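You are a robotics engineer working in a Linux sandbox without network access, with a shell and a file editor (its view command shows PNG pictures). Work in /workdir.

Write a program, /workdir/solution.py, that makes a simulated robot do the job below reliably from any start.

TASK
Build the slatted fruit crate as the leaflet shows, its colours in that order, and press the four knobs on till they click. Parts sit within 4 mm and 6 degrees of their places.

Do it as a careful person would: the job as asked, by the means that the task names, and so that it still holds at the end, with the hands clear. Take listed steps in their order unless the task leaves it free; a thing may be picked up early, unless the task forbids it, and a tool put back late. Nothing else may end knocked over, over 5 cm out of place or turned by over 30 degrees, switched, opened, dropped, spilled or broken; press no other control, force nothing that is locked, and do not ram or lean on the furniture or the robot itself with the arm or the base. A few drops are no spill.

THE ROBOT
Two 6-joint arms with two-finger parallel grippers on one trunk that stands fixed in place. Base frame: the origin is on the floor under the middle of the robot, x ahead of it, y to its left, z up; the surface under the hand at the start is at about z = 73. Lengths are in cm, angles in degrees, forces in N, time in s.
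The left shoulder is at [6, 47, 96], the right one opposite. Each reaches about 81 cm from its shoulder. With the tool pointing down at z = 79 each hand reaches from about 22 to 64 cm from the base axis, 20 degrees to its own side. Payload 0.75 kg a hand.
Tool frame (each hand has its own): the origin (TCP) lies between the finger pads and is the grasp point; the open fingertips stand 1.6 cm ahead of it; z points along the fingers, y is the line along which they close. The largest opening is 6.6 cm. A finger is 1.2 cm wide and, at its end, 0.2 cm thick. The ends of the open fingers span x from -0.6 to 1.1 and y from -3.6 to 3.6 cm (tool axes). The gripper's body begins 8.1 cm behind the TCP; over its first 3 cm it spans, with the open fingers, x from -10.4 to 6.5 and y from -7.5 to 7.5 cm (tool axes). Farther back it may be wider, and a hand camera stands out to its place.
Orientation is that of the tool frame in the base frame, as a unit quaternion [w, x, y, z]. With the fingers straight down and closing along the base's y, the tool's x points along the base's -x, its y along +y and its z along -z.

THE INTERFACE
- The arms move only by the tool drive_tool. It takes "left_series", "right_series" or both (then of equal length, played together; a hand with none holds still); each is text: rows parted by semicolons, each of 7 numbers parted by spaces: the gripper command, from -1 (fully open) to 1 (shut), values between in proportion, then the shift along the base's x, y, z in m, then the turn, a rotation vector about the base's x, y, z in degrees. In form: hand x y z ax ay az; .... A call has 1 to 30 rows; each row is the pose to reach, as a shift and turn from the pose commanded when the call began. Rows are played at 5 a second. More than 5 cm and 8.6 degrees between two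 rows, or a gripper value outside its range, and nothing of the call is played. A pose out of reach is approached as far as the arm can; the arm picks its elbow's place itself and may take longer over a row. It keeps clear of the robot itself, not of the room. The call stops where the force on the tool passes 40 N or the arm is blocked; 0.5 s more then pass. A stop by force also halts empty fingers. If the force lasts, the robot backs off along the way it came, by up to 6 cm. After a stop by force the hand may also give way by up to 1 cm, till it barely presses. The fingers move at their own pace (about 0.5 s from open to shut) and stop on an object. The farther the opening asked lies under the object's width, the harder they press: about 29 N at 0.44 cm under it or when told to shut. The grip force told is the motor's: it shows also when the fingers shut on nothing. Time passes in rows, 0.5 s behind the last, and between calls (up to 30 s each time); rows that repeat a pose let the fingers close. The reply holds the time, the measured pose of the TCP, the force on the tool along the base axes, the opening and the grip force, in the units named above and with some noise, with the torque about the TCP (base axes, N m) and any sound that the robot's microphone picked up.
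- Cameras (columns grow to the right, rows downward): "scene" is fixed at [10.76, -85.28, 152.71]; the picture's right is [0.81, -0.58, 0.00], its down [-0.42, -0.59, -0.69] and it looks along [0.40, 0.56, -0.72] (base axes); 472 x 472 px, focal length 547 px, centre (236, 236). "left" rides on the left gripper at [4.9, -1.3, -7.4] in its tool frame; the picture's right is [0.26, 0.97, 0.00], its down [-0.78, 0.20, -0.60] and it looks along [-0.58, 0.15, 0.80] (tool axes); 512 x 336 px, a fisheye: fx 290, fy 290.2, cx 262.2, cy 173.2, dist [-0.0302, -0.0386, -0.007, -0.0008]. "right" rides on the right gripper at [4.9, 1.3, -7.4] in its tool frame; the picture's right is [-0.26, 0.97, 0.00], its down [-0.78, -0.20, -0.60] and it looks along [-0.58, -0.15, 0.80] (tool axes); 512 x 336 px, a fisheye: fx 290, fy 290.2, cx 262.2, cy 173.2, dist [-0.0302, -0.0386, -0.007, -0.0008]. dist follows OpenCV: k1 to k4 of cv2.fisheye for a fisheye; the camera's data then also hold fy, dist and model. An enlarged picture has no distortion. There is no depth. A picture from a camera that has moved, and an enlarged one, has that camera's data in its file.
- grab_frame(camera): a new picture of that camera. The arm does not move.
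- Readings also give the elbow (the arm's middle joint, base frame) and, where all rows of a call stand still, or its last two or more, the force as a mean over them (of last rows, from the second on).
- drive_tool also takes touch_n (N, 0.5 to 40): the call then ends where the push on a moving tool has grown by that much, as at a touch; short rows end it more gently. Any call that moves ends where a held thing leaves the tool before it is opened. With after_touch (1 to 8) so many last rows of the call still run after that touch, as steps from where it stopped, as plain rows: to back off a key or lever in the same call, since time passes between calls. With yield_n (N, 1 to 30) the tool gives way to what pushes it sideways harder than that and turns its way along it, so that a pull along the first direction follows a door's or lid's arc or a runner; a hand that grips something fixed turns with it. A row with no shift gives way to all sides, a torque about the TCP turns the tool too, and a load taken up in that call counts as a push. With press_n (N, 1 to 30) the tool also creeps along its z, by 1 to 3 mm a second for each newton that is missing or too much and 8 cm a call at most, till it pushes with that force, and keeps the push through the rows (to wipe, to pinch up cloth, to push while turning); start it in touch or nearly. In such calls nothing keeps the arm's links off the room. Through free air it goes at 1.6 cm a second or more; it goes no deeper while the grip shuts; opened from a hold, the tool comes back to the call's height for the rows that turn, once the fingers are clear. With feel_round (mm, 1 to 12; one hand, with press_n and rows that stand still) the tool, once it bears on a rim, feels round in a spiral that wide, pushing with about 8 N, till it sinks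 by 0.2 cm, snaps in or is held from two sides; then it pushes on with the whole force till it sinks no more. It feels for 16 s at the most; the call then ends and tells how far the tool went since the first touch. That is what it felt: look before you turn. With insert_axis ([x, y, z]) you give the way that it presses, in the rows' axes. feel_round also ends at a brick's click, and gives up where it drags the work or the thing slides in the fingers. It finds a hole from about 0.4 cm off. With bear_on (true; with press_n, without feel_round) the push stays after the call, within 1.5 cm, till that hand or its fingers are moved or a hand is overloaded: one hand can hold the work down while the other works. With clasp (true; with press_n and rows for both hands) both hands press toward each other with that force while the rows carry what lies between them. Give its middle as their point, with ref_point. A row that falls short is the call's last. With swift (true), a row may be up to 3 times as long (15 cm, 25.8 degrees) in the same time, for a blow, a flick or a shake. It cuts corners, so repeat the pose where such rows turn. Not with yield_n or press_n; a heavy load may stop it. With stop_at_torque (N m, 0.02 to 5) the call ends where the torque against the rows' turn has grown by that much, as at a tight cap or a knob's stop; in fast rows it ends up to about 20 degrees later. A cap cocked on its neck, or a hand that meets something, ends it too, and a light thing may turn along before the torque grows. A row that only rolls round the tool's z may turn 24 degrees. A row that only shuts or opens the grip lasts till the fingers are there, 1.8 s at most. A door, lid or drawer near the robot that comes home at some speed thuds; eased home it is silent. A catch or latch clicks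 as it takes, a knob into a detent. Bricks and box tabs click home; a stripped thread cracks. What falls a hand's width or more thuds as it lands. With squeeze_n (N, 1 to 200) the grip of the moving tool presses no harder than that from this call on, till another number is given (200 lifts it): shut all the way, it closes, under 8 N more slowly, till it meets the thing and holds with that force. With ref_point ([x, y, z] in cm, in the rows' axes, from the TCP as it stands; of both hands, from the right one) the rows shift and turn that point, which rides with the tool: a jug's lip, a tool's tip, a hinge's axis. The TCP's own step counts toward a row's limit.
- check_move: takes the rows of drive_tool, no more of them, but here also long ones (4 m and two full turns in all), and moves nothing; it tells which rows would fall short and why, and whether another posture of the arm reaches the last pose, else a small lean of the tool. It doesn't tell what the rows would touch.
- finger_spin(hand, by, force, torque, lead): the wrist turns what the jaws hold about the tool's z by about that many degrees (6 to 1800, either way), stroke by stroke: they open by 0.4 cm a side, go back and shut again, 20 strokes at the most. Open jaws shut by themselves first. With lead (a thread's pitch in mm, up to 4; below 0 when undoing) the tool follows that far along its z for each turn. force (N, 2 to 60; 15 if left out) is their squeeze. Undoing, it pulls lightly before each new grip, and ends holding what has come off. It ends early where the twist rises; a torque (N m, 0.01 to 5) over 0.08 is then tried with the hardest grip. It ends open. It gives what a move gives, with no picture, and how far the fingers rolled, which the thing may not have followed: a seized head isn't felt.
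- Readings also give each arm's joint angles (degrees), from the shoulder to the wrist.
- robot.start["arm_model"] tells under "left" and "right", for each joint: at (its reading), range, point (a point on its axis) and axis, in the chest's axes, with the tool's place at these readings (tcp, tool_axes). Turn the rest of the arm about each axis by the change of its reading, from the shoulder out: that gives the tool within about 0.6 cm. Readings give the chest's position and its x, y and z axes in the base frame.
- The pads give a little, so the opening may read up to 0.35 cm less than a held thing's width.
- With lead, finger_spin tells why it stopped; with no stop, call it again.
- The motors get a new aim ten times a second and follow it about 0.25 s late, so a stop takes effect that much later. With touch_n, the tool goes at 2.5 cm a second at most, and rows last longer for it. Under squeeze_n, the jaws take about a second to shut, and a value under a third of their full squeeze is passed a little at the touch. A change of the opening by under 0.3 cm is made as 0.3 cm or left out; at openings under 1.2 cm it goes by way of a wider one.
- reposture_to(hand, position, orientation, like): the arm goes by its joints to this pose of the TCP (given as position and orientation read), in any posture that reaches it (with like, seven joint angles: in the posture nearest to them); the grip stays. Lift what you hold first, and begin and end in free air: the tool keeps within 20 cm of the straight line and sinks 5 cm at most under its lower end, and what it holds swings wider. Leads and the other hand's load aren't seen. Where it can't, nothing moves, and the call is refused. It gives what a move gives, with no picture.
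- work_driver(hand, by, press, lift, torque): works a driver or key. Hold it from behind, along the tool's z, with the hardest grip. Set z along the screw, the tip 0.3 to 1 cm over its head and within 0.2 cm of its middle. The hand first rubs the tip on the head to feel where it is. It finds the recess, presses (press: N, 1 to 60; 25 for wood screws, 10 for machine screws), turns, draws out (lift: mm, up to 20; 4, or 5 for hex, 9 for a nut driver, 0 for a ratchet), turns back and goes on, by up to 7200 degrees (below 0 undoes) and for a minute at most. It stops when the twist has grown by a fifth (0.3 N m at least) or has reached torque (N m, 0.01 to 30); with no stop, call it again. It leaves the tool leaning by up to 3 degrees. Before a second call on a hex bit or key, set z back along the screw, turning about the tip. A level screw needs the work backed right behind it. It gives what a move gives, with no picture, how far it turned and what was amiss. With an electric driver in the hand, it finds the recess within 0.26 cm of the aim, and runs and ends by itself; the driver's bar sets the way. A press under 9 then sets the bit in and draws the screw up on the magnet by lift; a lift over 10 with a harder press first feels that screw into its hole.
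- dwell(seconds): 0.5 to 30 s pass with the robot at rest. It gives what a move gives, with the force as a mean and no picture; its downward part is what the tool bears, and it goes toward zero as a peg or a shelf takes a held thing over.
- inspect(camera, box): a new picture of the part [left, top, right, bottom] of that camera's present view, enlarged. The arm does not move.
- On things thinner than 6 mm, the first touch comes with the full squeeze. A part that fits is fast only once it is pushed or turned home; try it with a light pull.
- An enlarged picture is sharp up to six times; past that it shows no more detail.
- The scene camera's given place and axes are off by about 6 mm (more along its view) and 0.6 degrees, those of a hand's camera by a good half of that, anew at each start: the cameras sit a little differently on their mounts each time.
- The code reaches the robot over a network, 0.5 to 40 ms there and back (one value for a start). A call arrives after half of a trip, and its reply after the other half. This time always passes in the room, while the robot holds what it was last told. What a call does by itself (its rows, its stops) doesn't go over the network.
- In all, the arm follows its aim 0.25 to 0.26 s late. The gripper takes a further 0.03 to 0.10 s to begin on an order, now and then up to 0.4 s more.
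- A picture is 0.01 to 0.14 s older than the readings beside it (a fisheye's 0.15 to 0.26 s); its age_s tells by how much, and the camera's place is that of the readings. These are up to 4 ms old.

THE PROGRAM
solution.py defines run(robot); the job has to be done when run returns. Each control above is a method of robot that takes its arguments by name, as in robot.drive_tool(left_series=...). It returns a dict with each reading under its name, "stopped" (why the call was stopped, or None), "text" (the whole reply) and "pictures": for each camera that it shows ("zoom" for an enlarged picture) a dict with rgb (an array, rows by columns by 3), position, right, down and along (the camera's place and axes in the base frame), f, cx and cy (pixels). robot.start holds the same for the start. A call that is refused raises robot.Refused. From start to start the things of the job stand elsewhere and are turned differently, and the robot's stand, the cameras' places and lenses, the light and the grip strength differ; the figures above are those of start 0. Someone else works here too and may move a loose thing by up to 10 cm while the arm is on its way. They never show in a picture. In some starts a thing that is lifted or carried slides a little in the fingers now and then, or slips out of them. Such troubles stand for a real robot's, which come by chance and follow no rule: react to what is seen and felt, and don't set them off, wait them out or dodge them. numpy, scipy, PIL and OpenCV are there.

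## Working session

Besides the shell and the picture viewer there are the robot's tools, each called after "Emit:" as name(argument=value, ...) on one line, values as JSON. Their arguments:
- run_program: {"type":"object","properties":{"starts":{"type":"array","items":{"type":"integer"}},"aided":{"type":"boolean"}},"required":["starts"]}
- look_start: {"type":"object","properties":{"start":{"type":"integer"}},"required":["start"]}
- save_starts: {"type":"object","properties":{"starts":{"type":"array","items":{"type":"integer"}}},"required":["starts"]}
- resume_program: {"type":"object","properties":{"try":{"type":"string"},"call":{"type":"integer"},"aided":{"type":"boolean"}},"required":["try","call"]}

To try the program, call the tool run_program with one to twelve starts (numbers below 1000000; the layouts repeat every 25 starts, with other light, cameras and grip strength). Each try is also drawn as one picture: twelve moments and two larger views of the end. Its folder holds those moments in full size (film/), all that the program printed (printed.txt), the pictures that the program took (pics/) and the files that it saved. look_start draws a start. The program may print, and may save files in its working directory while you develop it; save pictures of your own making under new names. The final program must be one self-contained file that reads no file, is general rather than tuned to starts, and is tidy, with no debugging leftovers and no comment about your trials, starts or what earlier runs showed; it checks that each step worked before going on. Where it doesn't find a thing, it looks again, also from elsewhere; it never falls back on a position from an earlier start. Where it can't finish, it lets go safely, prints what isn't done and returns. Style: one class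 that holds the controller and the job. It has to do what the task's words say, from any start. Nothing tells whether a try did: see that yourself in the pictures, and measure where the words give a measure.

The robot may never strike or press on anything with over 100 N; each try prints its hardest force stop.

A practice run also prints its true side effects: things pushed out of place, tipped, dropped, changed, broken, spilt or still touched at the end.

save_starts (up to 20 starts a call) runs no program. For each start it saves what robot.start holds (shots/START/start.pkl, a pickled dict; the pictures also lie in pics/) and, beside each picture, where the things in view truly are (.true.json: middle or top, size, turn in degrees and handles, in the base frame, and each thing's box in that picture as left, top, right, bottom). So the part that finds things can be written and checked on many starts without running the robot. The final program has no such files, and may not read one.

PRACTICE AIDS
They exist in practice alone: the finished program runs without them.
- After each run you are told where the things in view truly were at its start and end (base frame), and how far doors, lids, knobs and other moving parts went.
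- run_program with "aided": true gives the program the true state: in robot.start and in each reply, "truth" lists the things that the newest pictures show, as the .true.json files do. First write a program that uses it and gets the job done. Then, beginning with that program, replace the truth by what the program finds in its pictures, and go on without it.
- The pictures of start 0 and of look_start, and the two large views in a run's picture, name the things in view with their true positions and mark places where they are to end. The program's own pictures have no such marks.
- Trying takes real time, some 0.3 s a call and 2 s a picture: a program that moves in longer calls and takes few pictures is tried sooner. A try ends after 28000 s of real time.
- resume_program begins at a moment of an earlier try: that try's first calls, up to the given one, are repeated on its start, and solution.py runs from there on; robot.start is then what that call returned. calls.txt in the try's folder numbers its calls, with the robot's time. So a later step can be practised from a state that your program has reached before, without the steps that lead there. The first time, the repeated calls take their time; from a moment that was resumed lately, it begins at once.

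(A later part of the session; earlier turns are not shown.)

Emit:
run_program(starts=[11,5,12,13,14,15,16,17,18,19,20,21])

```text
start 11: the program ran to its end; ended at 1779 s after 1814 calls; force stops 0; side effects: none; picture: runs/018_start11/film.png
truly, at the start (base frame, cm): crate floor middle [51.6, -14.5, 80.5], turned -91.0 degrees; short slat middle [38.0, -31.2, 74.6], turned -1.0 degrees; short slat middle [37.9, -36.8, 74.6], turned -1.0 degrees; long blue slat middle [63.8, 5.4, 74.6], turned -89.0 degrees; long blue slat middle [44.6, 11.8, 74.6], turned -91.0 degrees; short slat middle [37.8, -42.4, 74.6], turned -1.0 degrees; short slat middle [35.3, -50.0, 74.6], turned -22.0 degrees; long yellow slat middle [50.2, 11.7, 74.6], turned -91.0 degrees; long yellow slat middle [33.3, 16.1, 74.6], turned -97.0 degrees; short slat middle [56.0, -31.4, 74.6], turned -1.0 degrees; short slat middle [55.9, -37.0, 74.6], turned -1.0 degrees; long pink slat middle [55.8, 11.7, 74.6], turned -91.0 degrees; long pink slat middle [39.0, 11.8, 74.6], turned -91.0 degrees; handle slat middle [69.9, -54.9, 74.0], turned -122.0 degrees; handle slat middle [48.6, -55.3, 76.1], turned -93.0 degrees; crate knob middle [34.2, -19.6, 75.0], turned 176.0 degrees
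truly, at the end (base frame, cm): crate floor middle [39.4, -20.6, 80.5], turned -88.0 degrees; short slat middle [39.0, -10.8, 79.5], turned -178.0 degrees; short slat middle [39.0, -10.8, 76.7], turned -178.0 degrees; long blue slat middle [32.7, -20.8, 78.1], turned 92.0 degrees; long blue slat middle [46.1, -20.3, 78.1], turned 92.0 degrees; short slat middle [39.0, -10.8, 82.3], turned 2.0 degrees; short slat middle [39.7, -30.4, 82.3], turned 2.0 degrees; long yellow slat middle [32.6, -20.9, 80.9], turned -88.0 degrees; long yellow slat middle [46.1, -20.3, 80.9], turned -88.0 degrees; short slat middle [39.7, -30.3, 79.5], turned 2.0 degrees; short slat middle [39.8, -30.3, 76.7], turned 2.0 degrees; long pink slat middle [32.7, -20.8, 83.7], turned -88.0 degrees; long pink slat middle [46.2, -20.2, 83.7], turned -88.0 degrees; handle slat middle [39.0, -10.8, 86.8], turned -178.0 degrees; handle slat middle [39.8, -30.4, 86.8], turned -178.0 degrees; crate knob middle [45.8, -10.5, 87.0], turned 104.0 degrees
built 18 [1814 t1779] real 2720

start 5: the program ran to its end; ended at 1319 s after 1327 calls; force stops 0; side effects: none; picture: runs/018_start5/film.png
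truly, at the start (base frame, cm): crate floor middle [62.8, -11.9, 80.5], turned 87.0 degrees; short slat middle [47.1, -19.2, 74.6], turned -107.0 degrees; short slat middle [42.5, -32.6, 74.6], turned 0.0 degrees; long blue slat middle [65.5, 16.0, 74.6], turned -90.0 degrees; long blue slat middle [48.7, 16.0, 74.6], turned -90.0 degrees; short slat middle [42.5, -38.2, 74.6], turned 0.0 degrees; short slat middle [42.5, -43.8, 74.6], turned 0.0 degrees; long yellow slat middle [54.3, 16.0, 74.6], turned -90.0 degrees; long yellow slat middle [37.5, 16.0, 74.6], turned -90.0 degrees; short slat middle [60.5, -27.0, 74.6], turned 0.0 degrees; short slat middle [63.3, -34.4, 74.6], turned -159.0 degrees; long pink slat middle [59.9, 16.0, 74.6], turned -90.0 degrees; long pink slat middle [43.1, 16.0, 74.6], turned -90.0 degrees; handle slat middle [41.0, -55.5, 74.0], turned -10.0 degrees; handle slat middle [61.1, -51.1, 76.0], turned 20.0 degrees; crate knob middle [31.8, 22.2, 74.1], turned -90.0 degrees
truly, at the end (base frame, cm): crate floor middle [42.5, -27.1, 80.5], turned 86.0 degrees; short slat middle [41.8, -36.9, 76.7], turned 176.0 degrees; short slat middle [43.2, -17.2, 82.3], turned -4.0 degrees; long blue slat middle [49.3, -27.5, 78.1], turned -94.0 degrees; long blue slat middle [35.8, -26.6, 78.1], turned 86.0 degrees; short slat middle [41.7, -36.8, 79.5], turned -4.0 degrees; short slat middle [43.3, -17.3, 79.5], turned 175.0 degrees; long yellow slat middle [35.7, -26.5, 80.9], turned -94.0 degrees; long yellow slat middle [49.3, -27.5, 80.9], turned -94.0 degrees; short slat middle [41.7, -36.8, 82.3], turned -5.0 degrees; short slat middle [43.2, -17.3, 76.7], turned -5.0 degrees; long pink slat middle [35.7, -26.5, 83.7], turned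 -94.0 degrees; long pink slat middle [49.4, -27.5, 83.7], turned -94.0 degrees; handle slat middle [41.7, -36.8, 86.8], turned 176.0 degrees; handle slat middle [43.2, -17.3, 86.8], turned -4.0 degrees; crate knob middle [48.6, -37.3, 87.0], turned 95.0 degrees
built 18 [1327 t1319] real 2025

start 12: the program ran to its end; ended at 2224 s after 1945 calls; force stops 0; side effects: none; picture: runs/018_start12/film.png
truly, at the start (base frame, cm): crate floor middle [51.0, -24.6, 80.5], turned -9.0 degrees; short slat middle [37.6, -38.4, 74.6], turned -2.0 degrees; short slat middle [37.4, -44.0, 74.6], turned -2.0 degrees; long blue slat middle [65.5, 6.9, 74.6], turned -97.0 degrees; long blue slat middle [30.0, -6.5, 74.6], turned -93.0 degrees; short slat middle [37.3, -49.6, 74.6], turned -2.0 degrees; short slat middle [34.8, -57.2, 74.6], turned -156.0 degrees; long yellow slat middle [50.8, 4.2, 74.6], turned -92.0 degrees; long yellow slat middle [34.1, 4.7, 74.6], turned -92.0 degrees; short slat middle [59.7, -37.7, 74.6], turned -4.0 degrees; short slat middle [55.4, -44.6, 74.6], turned -2.0 degrees; long pink slat middle [58.8, 8.1, 74.6], turned 97.0 degrees; long pink slat middle [39.7, 4.5, 74.6], turned -92.0 degrees; handle slat middle [55.3, -50.2, 76.3], turned -2.0 degrees; handle slat middle [63.5, -57.6, 76.3], turned -173.0 degrees; crate knob middle [27.4, -27.5, 74.1], turned 130.0 degrees
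truly, at the end (base frame, cm): crate floor middle [44.3, -26.3, 80.5], turned -1.0 degrees; short slat middle [34.5, -26.1, 76.7], turned -91.0 degrees; short slat middle [54.1, -26.5, 79.5], turned 90.0 degrees; long blue slat middle [44.4, -19.5, 78.1], turned 179.0 degrees; long blue slat middle [44.1, -33.1, 78.1], turned 179.0 degrees; short slat middle [34.5, -26.2, 82.3], turned 89.0 degrees; short slat middle [34.5, -26.1, 79.5], turned 89.0 degrees; long yellow slat middle [44.1, -33.0, 80.9], turned 179.0 degrees; long yellow slat middle [44.3, -19.5, 80.9], turned 179.0 degrees; short slat middle [54.0, -26.5, 82.3], turned -91.0 degrees; short slat middle [54.1, -26.4, 76.7], turned 89.0 degrees; long pink slat middle [44.2, -33.0, 83.7], turned -1.0 degrees; long pink slat middle [44.4, -19.6, 83.7], turned 179.0 degrees; handle slat middle [54.1, -26.5, 86.8], turned 89.0 degrees; handle slat middle [34.5, -26.2, 86.8], turned 89.0 degrees; crate knob middle [54.0, -33.2, 87.0], turned -145.0 degrees
Not done: these parts are not on the crate: 1 red knob; no red knob part can be reached.
built 17 [1945 t2224] real 2720

start 13: the program ran to its end; ended at 1117 s after 1142 calls; force stops 0; side effects: none; picture: runs/018_start13/film.png
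truly, at the start (base frame, cm): crate floor middle [51.6, -10.9, 80.5], turned -2.0 degrees; short slat middle [31.4, -48.2, 74.6], turned 175.0 degrees; short slat middle [22.4, -10.7, 74.3], turned -98.0 degrees; long blue slat middle [55.2, 20.4, 74.6], turned 91.0 degrees; long blue slat middle [38.7, 16.0, 74.6], turned -90.0 degrees; short slat middle [32.5, -38.2, 74.6], turned 0.0 degrees; short slat middle [32.5, -43.8, 74.6], turned 0.0 degrees; long yellow slat middle [45.0, 11.5, 74.6], turned -96.0 degrees; long yellow slat middle [27.5, 16.0, 74.6], turned -90.0 degrees; short slat middle [50.5, -27.0, 74.6], turned 0.0 degrees; short slat middle [50.3, -31.3, 74.6], turned -1.0 degrees; long pink slat middle [49.9, 16.0, 74.6], turned -90.0 degrees; long pink slat middle [33.1, 16.0, 74.6], turned -90.0 degrees; handle slat middle [50.5, -38.2, 76.3], turned 0.0 degrees; handle slat middle [54.3, -47.1, 76.3], turned 171.0 degrees; crate knob middle [53.5, 1.0, 75.0], turned 70.0 degrees
truly, at the end (base frame, cm): crate floor middle [37.6, -21.3, 80.5], turned 6.0 degrees; short slat middle [27.9, -22.5, 82.3], turned -84.0 degrees; short slat middle [47.4, -20.3, 79.5], turned 96.0 degrees; long blue slat middle [36.9, -14.7, 78.1], turned -174.0 degrees; long blue slat middle [38.4, -28.0, 78.1], turned -174.0 degrees; short slat middle [27.8, -22.4, 79.5], turned 96.0 degrees; short slat middle [47.4, -20.3, 82.3], turned -83.0 degrees; long yellow slat middle [38.4, -28.1, 80.9], turned -173.0 degrees; long yellow slat middle [36.9, -14.6, 80.9], turned -174.0 degrees; short slat middle [47.4, -20.2, 76.7], turned 97.0 degrees; short slat middle [27.9, -22.4, 76.7], turned -84.0 degrees; long pink slat middle [38.3, -28.1, 83.7], turned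 -174.0 degrees; long pink slat middle [36.8, -14.7, 83.7], turned -174.0 degrees; handle slat middle [47.3, -20.3, 86.8], turned 96.0 degrees; handle slat middle [27.9, -22.4, 86.8], turned 96.0 degrees; crate knob middle [27.1, -15.7, 87.0], turned -14.0 degrees
built 18 [1142 t1117] real 2058

start 14: the program ran to its end; ended at 1262 s after 1285 calls; force stops 0; side effects: none; picture: runs/018_start14/film.png
truly, at the start (base frame, cm): crate floor middle [55.1, -6.2, 80.5], turned -90.0 degrees; short slat middle [43.2, -22.0, 74.6], turned 1.0 degrees; short slat middle [40.1, -28.2, 74.6], turned -176.0 degrees; long blue slat middle [66.9, 26.7, 74.6], turned 108.0 degrees; long blue slat middle [32.5, 8.7, 74.2], turned -87.0 degrees; short slat middle [43.4, -33.2, 74.6], turned 1.0 degrees; short slat middle [39.7, -46.0, 74.4], turned 137.0 degrees; long yellow slat middle [54.0, 24.3, 74.6], turned -96.0 degrees; long yellow slat middle [37.5, 20.9, 74.6], turned -89.0 degrees; short slat middle [67.5, -14.7, 74.6], turned -89.0 degrees; short slat middle [63.3, -43.6, 74.6], turned 4.0 degrees; long pink slat middle [59.9, 21.3, 74.6], turned -89.0 degrees; long pink slat middle [44.0, 20.7, 74.6], turned -101.0 degrees; handle slat middle [61.4, -32.9, 76.3], turned 1.0 degrees; handle slat middle [59.9, -27.5, 76.3], turned 169.0 degrees; crate knob middle [35.8, -6.9, 75.0], turned 19.0 degrees
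truly, at the end (base frame, cm): crate floor middle [43.8, -27.9, 80.5], turned -93.0 degrees; short slat middle [44.2, -18.0, 82.3], turned -3.0 degrees; short slat middle [44.1, -18.1, 76.7], turned -3.0 degrees; long blue slat middle [37.0, -27.6, 78.1], turned 87.0 degrees; long blue slat middle [50.5, -28.1, 78.1], turned -93.0 degrees; short slat middle [43.2, -37.6, 79.5], turned -3.0 degrees; short slat middle [43.2, -37.7, 76.7], turned 177.0 degrees; long yellow slat middle [37.0, -27.6, 80.9], turned -93.0 degrees; long yellow slat middle [50.5, -28.1, 80.9], turned -93.0 degrees; short slat middle [43.2, -37.6, 82.3], turned 178.0 degrees; short slat middle [44.3, -18.0, 79.5], turned 177.0 degrees; long pink slat middle [37.0, -27.6, 83.7], turned -93.0 degrees; long pink slat middle [50.5, -28.2, 83.7], turned -92.0 degrees; handle slat middle [43.4, -37.6, 86.8], turned -3.0 degrees; handle slat middle [44.2, -18.1, 86.8], turned -3.0 degrees; crate knob middle [51.0, -18.4, 87.0], turned 101.0 degrees
built 18 [1285 t1262] real 2100

start 15: the program ran to its end; ended at 2808 s after 2395 calls; force stops 0; side effects: none; picture: runs/018_start15/film.png
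truly, at the start (base frame, cm): crate floor middle [56.5, -7.2, 80.5], turned -90.0 degrees; short slat middle [42.9, -23.9, 74.6], turned 0.0 degrees; short slat middle [42.9, -29.5, 74.6], turned 0.0 degrees; long blue slat middle [68.8, 12.1, 74.6], turned 83.0 degrees; long blue slat middle [49.4, 19.0, 74.6], turned -90.0 degrees; short slat middle [42.8, -35.1, 74.6], turned 0.0 degrees; short slat middle [42.8, -40.7, 74.6], turned 0.0 degrees; long yellow slat middle [55.0, 19.0, 74.6], turned -90.0 degrees; long yellow slat middle [31.6, 12.6, 73.7], turned 87.0 degrees; short slat middle [60.9, -24.0, 74.6], turned 0.0 degrees; short slat middle [60.9, -29.6, 74.6], turned 0.0 degrees; long pink slat middle [62.3, 27.4, 74.6], turned 91.0 degrees; long pink slat middle [43.8, 19.1, 74.6], turned -90.0 degrees; handle slat middle [45.1, -50.3, 75.4], turned -173.0 degrees; handle slat middle [67.7, -38.4, 76.3], turned 157.0 degrees; crate knob middle [32.2, -20.1, 74.1], turned 79.0 degrees
truly, at the end (base frame, cm): crate floor middle [45.2, -28.1, 80.5], turned -90.0 degrees; short slat middle [45.2, -18.2, 76.7], turned -180.0 degrees; short slat middle [45.1, -18.3, 79.5], turned -179.0 degrees; long blue slat middle [38.5, -28.1, 78.1], turned 90.0 degrees; long blue slat middle [51.9, -28.1, 78.1], turned -90.0 degrees; short slat middle [45.2, -37.9, 76.7], turned 0.0 degrees; short slat middle [45.2, -37.9, 79.5], turned 0.0 degrees; long yellow slat middle [38.4, -28.2, 80.9], turned -90.0 degrees; long yellow slat middle [51.9, -28.1, 80.9], turned 90.0 degrees; short slat middle [45.2, -37.9, 82.3], turned 0.0 degrees; short slat middle [45.2, -18.3, 82.3], turned -179.0 degrees; long pink slat middle [38.5, -28.2, 83.7], turned 90.0 degrees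; long pink slat middle [52.0, -28.1, 83.7], turned -90.0 degrees; handle slat middle [45.1, -18.3, 86.8], turned 1.0 degrees; handle slat middle [45.2, -38.0, 86.8], turned -180.0 degrees; crate knob middle [38.4, -18.3, 87.0], turned -45.0 degrees
Not done: these parts are not on the crate: 1 red knob; no red knob part can be reached.
built 17 [2395 t2808] real 3262

start 16: the program ran to its end; ended at 1091 s after 1127 calls; force stops 0; side effects: none; picture: runs/018_start16/film.png
truly, at the start (base frame, cm): crate floor middle [50.9, -18.1, 80.5], turned 91.0 degrees; short slat middle [33.1, -33.2, 74.6], turned -1.0 degrees; short slat middle [33.0, -38.8, 74.6], turned -1.0 degrees; long blue slat middle [58.4, 8.9, 74.6], turned 83.0 degrees; long blue slat middle [40.2, 14.4, 74.6], turned 94.0 degrees; short slat middle [32.9, -44.4, 74.6], turned -1.0 degrees; short slat middle [30.5, -54.0, 74.6], turned -52.0 degrees; long yellow slat middle [45.5, 9.6, 74.6], turned -91.0 degrees; long yellow slat middle [25.8, 1.1, 74.6], turned 83.0 degrees; short slat middle [53.4, -43.6, 74.6], turned -6.0 degrees; short slat middle [51.0, -39.1, 74.6], turned -1.0 degrees; long pink slat middle [51.1, 9.5, 74.6], turned -91.0 degrees; long pink slat middle [34.3, 9.8, 74.6], turned -91.0 degrees; handle slat middle [49.9, -55.0, 76.3], turned 176.0 degrees; handle slat middle [50.8, -50.3, 76.3], turned -1.0 degrees; crate knob middle [36.4, -16.0, 75.0], turned 175.0 degrees
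truly, at the end (base frame, cm): crate floor middle [42.5, -23.7, 80.5], turned 104.0 degrees; short slat middle [40.2, -14.3, 76.7], turned 14.0 degrees; short slat middle [44.8, -33.2, 76.7], turned 13.0 degrees; long blue slat middle [49.0, -22.2, 78.1], turned 104.0 degrees; long blue slat middle [35.9, -25.3, 78.1], turned -76.0 degrees; short slat middle [44.8, -33.3, 82.3], turned 13.0 degrees; short slat middle [40.2, -14.3, 82.3], turned -166.0 degrees; long yellow slat middle [49.1, -22.2, 80.9], turned -77.0 degrees; long yellow slat middle [35.9, -25.4, 80.9], turned 103.0 degrees; short slat middle [40.2, -14.2, 79.5], turned 13.0 degrees; short slat middle [44.8, -33.2, 79.5], turned 14.0 degrees; long pink slat middle [35.9, -25.4, 83.7], turned -77.0 degrees; long pink slat middle [49.1, -22.2, 83.7], turned -76.0 degrees; handle slat middle [40.2, -14.3, 86.8], turned -167.0 degrees; handle slat middle [44.7, -33.2, 86.8], turned 14.0 degrees; crate knob middle [46.8, -12.6, 87.0], turned -113.0 degrees
built 18 [1127 t1091] real 1961

start 17: the program ran to its end; ended at 1071 s after 1109 calls; force stops 0; side effects: none; picture: runs/018_start17/film.png
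truly, at the start (base frame, cm): crate floor middle [51.4, -12.0, 80.5], turned -167.0 degrees; short slat middle [39.2, -55.5, 74.4], turned -160.0 degrees; short slat middle [34.8, -36.5, 74.6], turned 23.0 degrees; long blue slat middle [64.0, 18.4, 74.6], turned -61.0 degrees; long blue slat middle [43.0, 20.3, 74.6], turned 86.0 degrees; short slat middle [37.3, -43.3, 74.6], turned 0.0 degrees; short slat middle [37.2, -48.9, 74.6], turned 0.0 degrees; long yellow slat middle [49.3, 10.9, 74.6], turned -90.0 degrees; long yellow slat middle [32.5, 10.9, 74.6], turned -90.0 degrees; short slat middle [55.3, -32.2, 74.6], turned 0.0 degrees; short slat middle [37.0, -28.1, 74.6], turned 11.0 degrees; long pink slat middle [54.9, 10.8, 74.6], turned -90.0 degrees; long pink slat middle [38.1, 10.9, 74.6], turned -90.0 degrees; handle slat middle [55.3, -43.4, 76.3], turned 0.0 degrees; handle slat middle [59.1, -55.6, 76.1], turned -24.0 degrees; crate knob middle [36.0, -13.0, 75.0], turned 171.0 degrees
truly, at the end (base frame, cm): crate floor middle [44.1, -21.9, 80.5], turned -165.0 degrees; short slat middle [34.7, -24.4, 82.3], turned 105.0 degrees; short slat middle [34.7, -24.4, 76.7], turned -75.0 degrees; long blue slat middle [42.4, -15.3, 78.1], turned -165.0 degrees; long blue slat middle [45.9, -28.4, 78.1], turned 15.0 degrees; short slat middle [34.7, -24.4, 79.5], turned 105.0 degrees; short slat middle [53.6, -19.5, 82.3], turned 105.0 degrees; long yellow slat middle [42.5, -15.4, 80.9], turned -165.0 degrees; long yellow slat middle [45.8, -28.5, 80.9], turned -165.0 degrees; short slat middle [53.6, -19.5, 76.7], turned 105.0 degrees; short slat middle [53.6, -19.5, 79.5], turned 105.0 degrees; long pink slat middle [45.8, -28.5, 83.7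], turned -165.0 degrees; long pink slat middle [42.4, -15.4, 83.7], turned -165.0 degrees; handle slat middle [34.7, -24.3, 86.8], turned -75.0 degrees; handle slat middle [53.6, -19.4, 86.8], turned -75.0 degrees; crate knob middle [55.3, -26.0, 87.0], turned 37.0 degrees
built 18 [1109 t1070] real 1877

start 18: the program ran to its end; ended at 1016 s after 1040 calls; force stops 0; side effects: none; picture: runs/018_start18/film.png
truly, at the start (base frame, cm): crate floor middle [51.4, -30.4, 80.5], turned -6.0 degrees; short slat middle [32.5, -42.0, 74.6], turned 0.0 degrees; short slat middle [32.5, -47.6, 74.6], turned 0.0 degrees; long blue slat middle [57.0, 2.8, 74.6], turned 73.0 degrees; long blue slat middle [37.8, 2.0, 74.6], turned 88.0 degrees; short slat middle [25.6, -63.3, 74.6], turned -126.0 degrees; short slat middle [36.5, -64.6, 74.6], turned 112.0 degrees; long yellow slat middle [44.3, 1.0, 74.6], turned -90.0 degrees; long yellow slat middle [27.5, 1.0, 74.6], turned -90.0 degrees; short slat middle [50.5, -42.0, 74.6], turned 0.0 degrees; short slat middle [50.5, -47.6, 74.6], turned 0.0 degrees; long pink slat middle [49.9, 1.0, 74.6], turned -90.0 degrees; long pink slat middle [32.4, -0.7, 74.6], turned 83.0 degrees; handle slat middle [54.3, -52.2, 76.3], turned 175.0 degrees; handle slat middle [50.7, -61.3, 76.3], turned 30.0 degrees; crate knob middle [33.8, -21.5, 75.0], turned 82.0 degrees
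truly, at the end (base frame, cm): crate floor middle [44.5, -28.7, 80.5], turned -7.0 degrees; short slat middle [34.7, -27.6, 76.7], turned 83.0 degrees; short slat middle [34.7, -27.6, 82.3], turned 83.0 degrees; long blue slat middle [45.2, -22.0, 78.1], turned 174.0 degrees; long blue slat middle [43.6, -35.5, 78.1], turned -7.0 degrees; short slat middle [54.1, -29.8, 79.5], turned 84.0 degrees; short slat middle [34.7, -27.6, 79.5], turned -96.0 degrees; long yellow slat middle [45.2, -22.0, 80.9], turned 174.0 degrees; long yellow slat middle [43.6, -35.5, 80.9], turned 173.0 degrees; short slat middle [54.1, -29.9, 76.7], turned 83.0 degrees; short slat middle [54.2, -29.9, 82.3], turned 83.0 degrees; long pink slat middle [43.7, -35.5, 83.7], turned 174.0 degrees; long pink slat middle [45.2, -22.1, 83.7], turned -7.0 degrees; handle slat middle [54.2, -29.8, 86.8], turned -96.0 degrees; handle slat middle [34.8, -27.6, 86.8], turned -96.0 degrees; crate knob middle [53.4, -36.6, 87.0], turned 32.0 degrees
built 18 [1040 t1016] real 1791

start 19: the program ran to its end; ended at 2056 s after 1954 calls; force stops 0; side effects: none; picture: runs/018_start19/film.png
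truly, at the start (base frame, cm): crate floor middle [47.5, -10.7, 80.5], turned -89.0 degrees; short slat middle [34.3, -27.8, 74.6], turned 1.0 degrees; short slat middle [34.4, -33.4, 74.6], turned 1.0 degrees; long blue slat middle [58.0, 14.8, 74.6], turned 108.0 degrees; long blue slat middle [39.7, 15.3, 74.6], turned -89.0 degrees; short slat middle [35.7, -15.6, 74.6], turned -92.0 degrees; short slat middle [32.9, -50.1, 74.6], turned -86.0 degrees; long yellow slat middle [45.3, 15.4, 74.6], turned -89.0 degrees; long yellow slat middle [28.5, 15.1, 74.6], turned -89.0 degrees; short slat middle [52.3, -27.5, 74.6], turned 1.0 degrees; short slat middle [52.4, -33.1, 74.6], turned 1.0 degrees; long pink slat middle [50.9, 15.5, 74.6], turned -89.0 degrees; long pink slat middle [34.1, 15.2, 74.6], turned -89.0 degrees; handle slat middle [43.1, -48.3, 76.3], turned -85.0 degrees; handle slat middle [54.0, -48.5, 76.3], turned 135.0 degrees; crate knob middle [25.7, 0.6, 75.0], turned 63.0 degrees
truly, at the end (base frame, cm): crate floor middle [46.9, -22.8, 80.5], turned -88.0 degrees; short slat middle [47.1, -32.6, 79.5], turned 2.0 degrees; short slat middle [46.6, -13.0, 76.7], turned -178.0 degrees; long blue slat middle [53.6, -22.6, 78.1], turned 91.0 degrees; long blue slat middle [40.1, -23.0, 78.1], turned 91.0 degrees; short slat middle [47.1, -32.6, 76.7], turned -178.0 degrees; short slat middle [47.1, -32.5, 82.3], turned -178.0 degrees; long yellow slat middle [53.7, -22.5, 80.9], turned -89.0 degrees; long yellow slat middle [40.0, -23.0, 80.9], turned -89.0 degrees; short slat middle [46.6, -12.9, 79.5], turned 2.0 degrees; short slat middle [46.6, -13.0, 82.3], turned 2.0 degrees; long pink slat middle [53.6, -22.5, 83.7], turned -89.0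 degrees; long pink slat middle [40.1, -22.9, 83.7], turned -88.0 degrees; handle slat middle [47.1, -32.5, 86.8], turned 2.0 degrees; handle slat middle [46.6, -13.0, 86.8], turned -178.0 degrees; crate knob middle [40.3, -32.7, 87.0], turned -22.0 degrees
built 18 [1954 t2056] real 3168

start 20: the program ran to its end; ended at 1483 s after 1497 calls; force stops 0; side effects: none; picture: runs/018_start20/film.png
truly, at the start (base frame, cm): crate floor middle [57.2, -17.3, 80.5], turned -91.0 degrees; short slat middle [40.1, -31.8, 74.6], turned 156.0 degrees; short slat middle [43.3, -39.4, 74.6], turned -1.0 degrees; long blue slat middle [68.8, 16.7, 74.6], turned -85.0 degrees; long blue slat middle [50.4, 9.0, 74.6], turned -91.0 degrees; short slat middle [41.4, -44.3, 74.6], turned -3.0 degrees; short slat middle [49.1, -57.7, 74.3], turned 15.0 degrees; long yellow slat middle [56.0, 8.9, 74.6], turned -91.0 degrees; long yellow slat middle [32.0, 8.1, 73.7], turned -92.0 degrees; short slat middle [61.4, -34.2, 74.6], turned -1.0 degrees; short slat middle [61.3, -39.8, 74.6], turned -1.0 degrees; long pink slat middle [61.6, 8.9, 74.6], turned -91.0 degrees; long pink slat middle [44.6, -0.3, 74.6], turned 97.0 degrees; handle slat middle [61.2, -45.4, 76.3], turned -1.0 degrees; handle slat middle [64.0, -50.2, 76.3], turned 175.0 degrees; crate knob middle [38.3, 11.7, 75.0], turned -79.0 degrees
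truly, at the end (base frame, cm): crate floor middle [43.2, -23.8, 80.5], turned -90.0 degrees; short slat middle [43.2, -33.5, 79.5], turned 179.0 degrees; short slat middle [43.4, -14.0, 79.5], turned 0.0 degrees; long blue slat middle [50.0, -23.8, 78.1], turned -90.0 degrees; long blue slat middle [36.5, -23.7, 78.1], turned -90.0 degrees; short slat middle [43.2, -33.6, 76.7], turned 0.0 degrees; short slat middle [43.2, -33.5, 82.3], turned -1.0 degrees; long yellow slat middle [36.5, -23.7, 80.9], turned -90.0 degrees; long yellow slat middle [50.0, -23.8, 80.9], turned -90.0 degrees; short slat middle [43.4, -14.0, 82.3], turned 0.0 degrees; short slat middle [43.4, -14.0, 76.7], turned 0.0 degrees; long pink slat middle [36.4, -23.6, 83.7], turned -91.0 degrees; long pink slat middle [50.0, -23.8, 83.7], turned 89.0 degrees; handle slat middle [43.3, -14.0, 86.8], turned 179.0 degrees; handle slat middle [43.2, -33.6, 86.8], turned -180.0 degrees; crate knob middle [50.0, -33.6, 87.0], turned -27.0 degrees
built 18 [1497 t1483] real 2342

start 21: the program ran to its end; ended at 3629 s after 2841 calls; force stops 0; side effects: none; picture: runs/018_start21/film.png
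truly, at the start (base frame, cm): crate floor middle [46.8, -13.8, 80.5], turned -93.0 degrees; short slat middle [32.5, -30.0, 74.6], turned -3.0 degrees; short slat middle [32.2, -35.6, 74.6], turned -3.0 degrees; long blue slat middle [57.6, 11.9, 74.6], turned -93.0 degrees; long blue slat middle [42.8, 15.2, 74.6], turned -93.0 degrees; short slat middle [32.0, -41.2, 74.6], turned -3.0 degrees; short slat middle [33.1, -51.9, 74.6], turned 54.0 degrees; long yellow slat middle [46.4, 12.4, 74.6], turned -93.0 degrees; long yellow slat middle [29.6, 13.2, 74.6], turned -93.0 degrees; short slat middle [50.5, -30.8, 74.6], turned -3.0 degrees; short slat middle [50.2, -36.4, 74.6], turned -3.0 degrees; long pink slat middle [52.0, 12.1, 74.6], turned -93.0 degrees; long pink slat middle [35.8, 7.3, 74.6], turned 81.0 degrees; handle slat middle [53.3, -41.3, 76.3], turned 178.0 degrees; handle slat middle [53.6, -53.5, 76.3], turned -133.0 degrees; crate knob middle [28.2, -3.5, 75.0], turned 43.0 degrees
truly, at the end (base frame, cm): crate floor middle [39.7, -54.9, 80.4], turned -134.0 degrees; short slat middle [32.9, -61.7, 76.1], turned 136.0 degrees; short slat middle [24.1, -43.3, 74.6], turned -74.0 degrees; long blue slat middle [34.8, -50.2, 78.2], turned 46.0 degrees; long blue slat middle [48.5, -25.7, 74.6], turned -42.0 degrees; short slat middle [38.7, -23.1, 74.6], turned 135.0 degrees; short slat middle [49.4, -37.9, 74.6], turned 136.0 degrees; long yellow slat middle [46.4, 12.4, 74.6], turned -93.0 degrees; long yellow slat middle [29.6, 13.2, 74.6], turned -93.0 degrees; short slat middle [58.6, -56.5, 73.7], turned -135.0 degrees; short slat middle [46.5, -47.7, 77.0], turned -44.0 degrees; long pink slat middle [52.0, 12.1, 74.6], turned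 -93.0 degrees; long pink slat middle [35.8, 7.3, 74.6], turned 81.0 degrees; handle slat middle [55.7, -52.0, 76.3], turned -138.0 degrees; handle slat middle [54.7, -56.2, 76.0], turned -139.0 degrees; crate knob middle [28.2, -3.5, 75.0], turned 43.0 degrees
Not done: these parts are not on the crate: 1 blue long, 2 wood short, 2 yellow long, 2 wood short, 2 pink long, 2 teal handle, 4 red knob; the blue long part does not go onto the posts.
built 3 [2841 t3629] real 3938
```

```bash
cd /workdir; for s in 12 15; do echo == $s; grep -v "^  " runs/018_start$s/log.txt | grep "knob\|SETB\|study\|survey\|pull\|put" | cut -c1-150 | awk '/no red knob/{n++} n<3' | awk 'NR<=14 || /SETB/ || /knob/ || /study/ || /survey/' | head -64; done
```

```text
== 12
[100 t140] study [ 35.77 -25.58  75.11] [0. 0. 1.] 0.95
[100 t140] study [ 65.39 -11.75  75.05] [0. 0. 1.] 0.75
[100 t140] survey 18 mat [ 48.   -21.67] crate [ 51.83 -24.49] minq 0.70 built 0
[100 t140] pick right knob red [ 35.77 -25.58  75.11] roll 0 z [ 0.  0. -1.] off 0.4 cost 2.9
[111] SETBACK the fingers missed the red knob part pick<move<place_crate<work<build<main<run<<module><_run_code<_run_modu
[163 t213] study [ 65.34 -11.81  75.08] [0. 0. 1.] 0.78
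[163 t213] survey 18 mat [ 48.   -21.67] crate [ 51.82 -24.51] minq 0.69 built 0
[163 t213] pick right knob red [ 35.28 -30.57  75.02] roll 0 z [ 0.18 -0.18 -0.97] off 0.1 cost 3.1
[178 t248] put [ 45.93 -57.58  75.96] [-0.18 -0.18 -0.97]
[188 t258] pull [ 51.82 -24.51] [ 45.  -24.5] 171 -179 [-1.95 -6.8   2.67] [-0.34  0.   -0.94]
[288 t349] pick right knob red [ 28.24 -27.36  74.14] roll 0 z [ 0.  0. -1.] off 0.4 cost 3.0
[303 t363] put [ 50.4  -40.63  75.96] [-0.  0. -1.]
[363] SETBACK the fingers missed the blue long part pick<move<complete<work<build<main<run<<module><_run_code<_run_module_
[430 t510] study [ 45.97 -57.57  75.04] [0. 0. 1.] 0.93
[430 t510] survey 18 mat [ 48.   -21.67] crate [ 45.06 -25.11] minq 0.71 built 3
[506 t620] study [ 45.96 -57.57  75.04] [0. 0. 1.] 0.94
[506 t620] survey 18 mat [ 48.   -21.67] crate [ 45.06 -25.11] minq 0.70 built 3
[583 t730] study [ 45.95 -57.57  75.06] [0. 0. 1.] 0.93
[583 t730] survey 18 mat [ 48.   -21.67] crate [ 45.07 -25.11] minq 0.71 built 3
[1047 t1158] pick right knob red [ 50.74 -41.1   75.03] roll 0 z [-0.09  0.15 -0.98] off -0.1 cost 0.1
[1085 t1191] settle knob red 
[1085 t1191] pick right knob red [39.48 -9.12 75.02] roll 0 z [ 0.  0. -1.] off -0.4 cost 0.0
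[1124 t1223] settle knob red 
[1124 t1223] press knob 0 22
[1143 t1236] pick right knob red [ 45.95 -57.57  75.06] roll 0 z [ 0.  0. -1.] off -0.4 cost 0.0
[1182 t1270] settle knob red 
[1182 t1270] press knob 0 22
[1202] SETBACK no red knob part can be reached complete<work<build<main<run<<module><_run_code<_run_module_as_main
[1254 t1346] survey 18 mat [ 48.   -21.67] crate [ 45.12 -26.13] minq 0.71 built 17
[1254] SETBACK no red knob part can be reached complete<work<build<main<run<<module><_run_code<_run_module_as_main
[1340 t1452] survey 18 mat [ 48.   -21.67] crate [ 45.11 -26.11] minq 0.71 built 17
== 15
[104 t146] study [ 32.26 -19.88  74.22] [-0.98  0.19  0.02] 0.88
[104 t146] survey 18 mat [52.   -7.33] crate [56.62 -7.06] minq 0.74 built 0
[117 t162] put [ 61.35 -44.06  75.72] [-0.   -0.01 -1.  ]
[139 t182] put [ 51.96 -54.57  75.01] [ 0.21  0.06 -0.98]
[161 t204] put [ 55.33 -58.95  74.9 ] [-0.01 -0.01 -1.  ]
[183 t226] put [ 62.48 -62.06  75.08] [ 0.2   0.06 -0.98]
[205 t249] put [37.02 -0.18 75.93] [ 0.   -0.01 -1.  ]
[214 t259] pick right knob red [ 32.26 -19.88  74.22] roll 89 z [ 0.49 -0.1  -0.87] off -0.0 cost 4.2
[229 t273] put [ 41.87 -59.8   75.03] [-0.31  0.54 -0.78]
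[240 t284] pick right knob red [ 44.79 -14.57  75.01] roll 0 z [ 0.07 -0.25 -0.97] off 0.0 cost 3.0
[255 t298] put [ 59.59 -30.48  76.26] [ 0.07  0.25 -0.97]
[265 t310] pick right knob red [45.5   0.16 75.01] roll 0 z [ 0.48  0.13 -0.87] off -0.8 cost 4.2
[280 t325] put [ 62.26 -26.69  75.62] [ 0.13  0.48 -0.87]
[291 t341] pull [56.62 -7.06] [ 43.5 -26. ] 90 90 [5.71 6.8  2.65] [ 0.5   0.   -0.87]
[419] SETBACK the blue long part is not where it should be confirm<pick<move<complete<work<build<main<run<<module><_run_code<_run
[470 t528] survey 18 mat [52.   -7.33] crate [ 44.12 -25.94] minq 0.79 built 2
[592 t676] survey 18 mat [52.   -7.33] crate [ 44.36 -26.43] minq 0.80 built 3
[603] SETBACK the fingers missed the blue long part pick<move<complete<work<build<main<run<<module><_run_code<_run_module_
[654 t764] survey 18 mat [52.   -7.33] crate [ 44.17 -26.62] minq 0.71 built 3
[714 t852] survey 18 mat [52.   -7.33] crate [ 44.17 -26.62] minq 0.80 built 3
[774 t939] survey 18 mat [52.   -7.33] crate [ 44.14 -26.62] minq 0.63 built 3
[834 t1029] survey 18 mat [52.   -7.33] crate [ 44.15 -26.63] minq 0.75 built 3
[894 t1118] survey 18 mat [52.   -7.33] crate [ 44.15 -26.64] minq 0.79 built 3
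[954 t1207] survey 18 mat [52.   -7.33] crate [ 44.15 -26.63] minq 0.80 built 3
[1392 t1649] pick right knob red [ 59.55 -30.66  75.05] roll 0 z [-0.18  0.18 -0.97] off -0.1 cost 4.4
[1483 t1738] pick right knob red [ 61.24 -41.12  75.04] roll -1 z [ 0.  0. -1.] off 0.4 cost 0.0
[1519 t1767] settle knob red 
[1519 t1767] press knob 0 22
[1539 t1781] pick right knob red [ 41.6  -59.42  74.19] roll 0 z [ 0.  0. -1.] off 0.2 cost 0.0
[1575 t1810] settle knob red 
[1575 t1810] press knob 0 22
[1597 t1826] pick right knob red [ 62.32 -25.81  75.  ] roll 0 z [ 0.17  0.   -0.98] off 0.2 cost 1.0
[1633 t1856] settle knob red 
[1633 t1856] press knob 0 22
[1652] SETBACK no red knob part can be reached complete<work<build<main<run<<module><_run_code<_run_module_as_main
[1704 t1935] survey 18 mat [52.   -7.33] crate [ 45.27 -27.99] minq 0.80 built 17
[1704] SETBACK no red knob part can be reached complete<work<build<main<run<<module><_run_code<_run_module_as_main
[1790 t2043] survey 18 mat [52.   -7.33] crate [ 45.26 -27.98] minq 0.80 built 17
```

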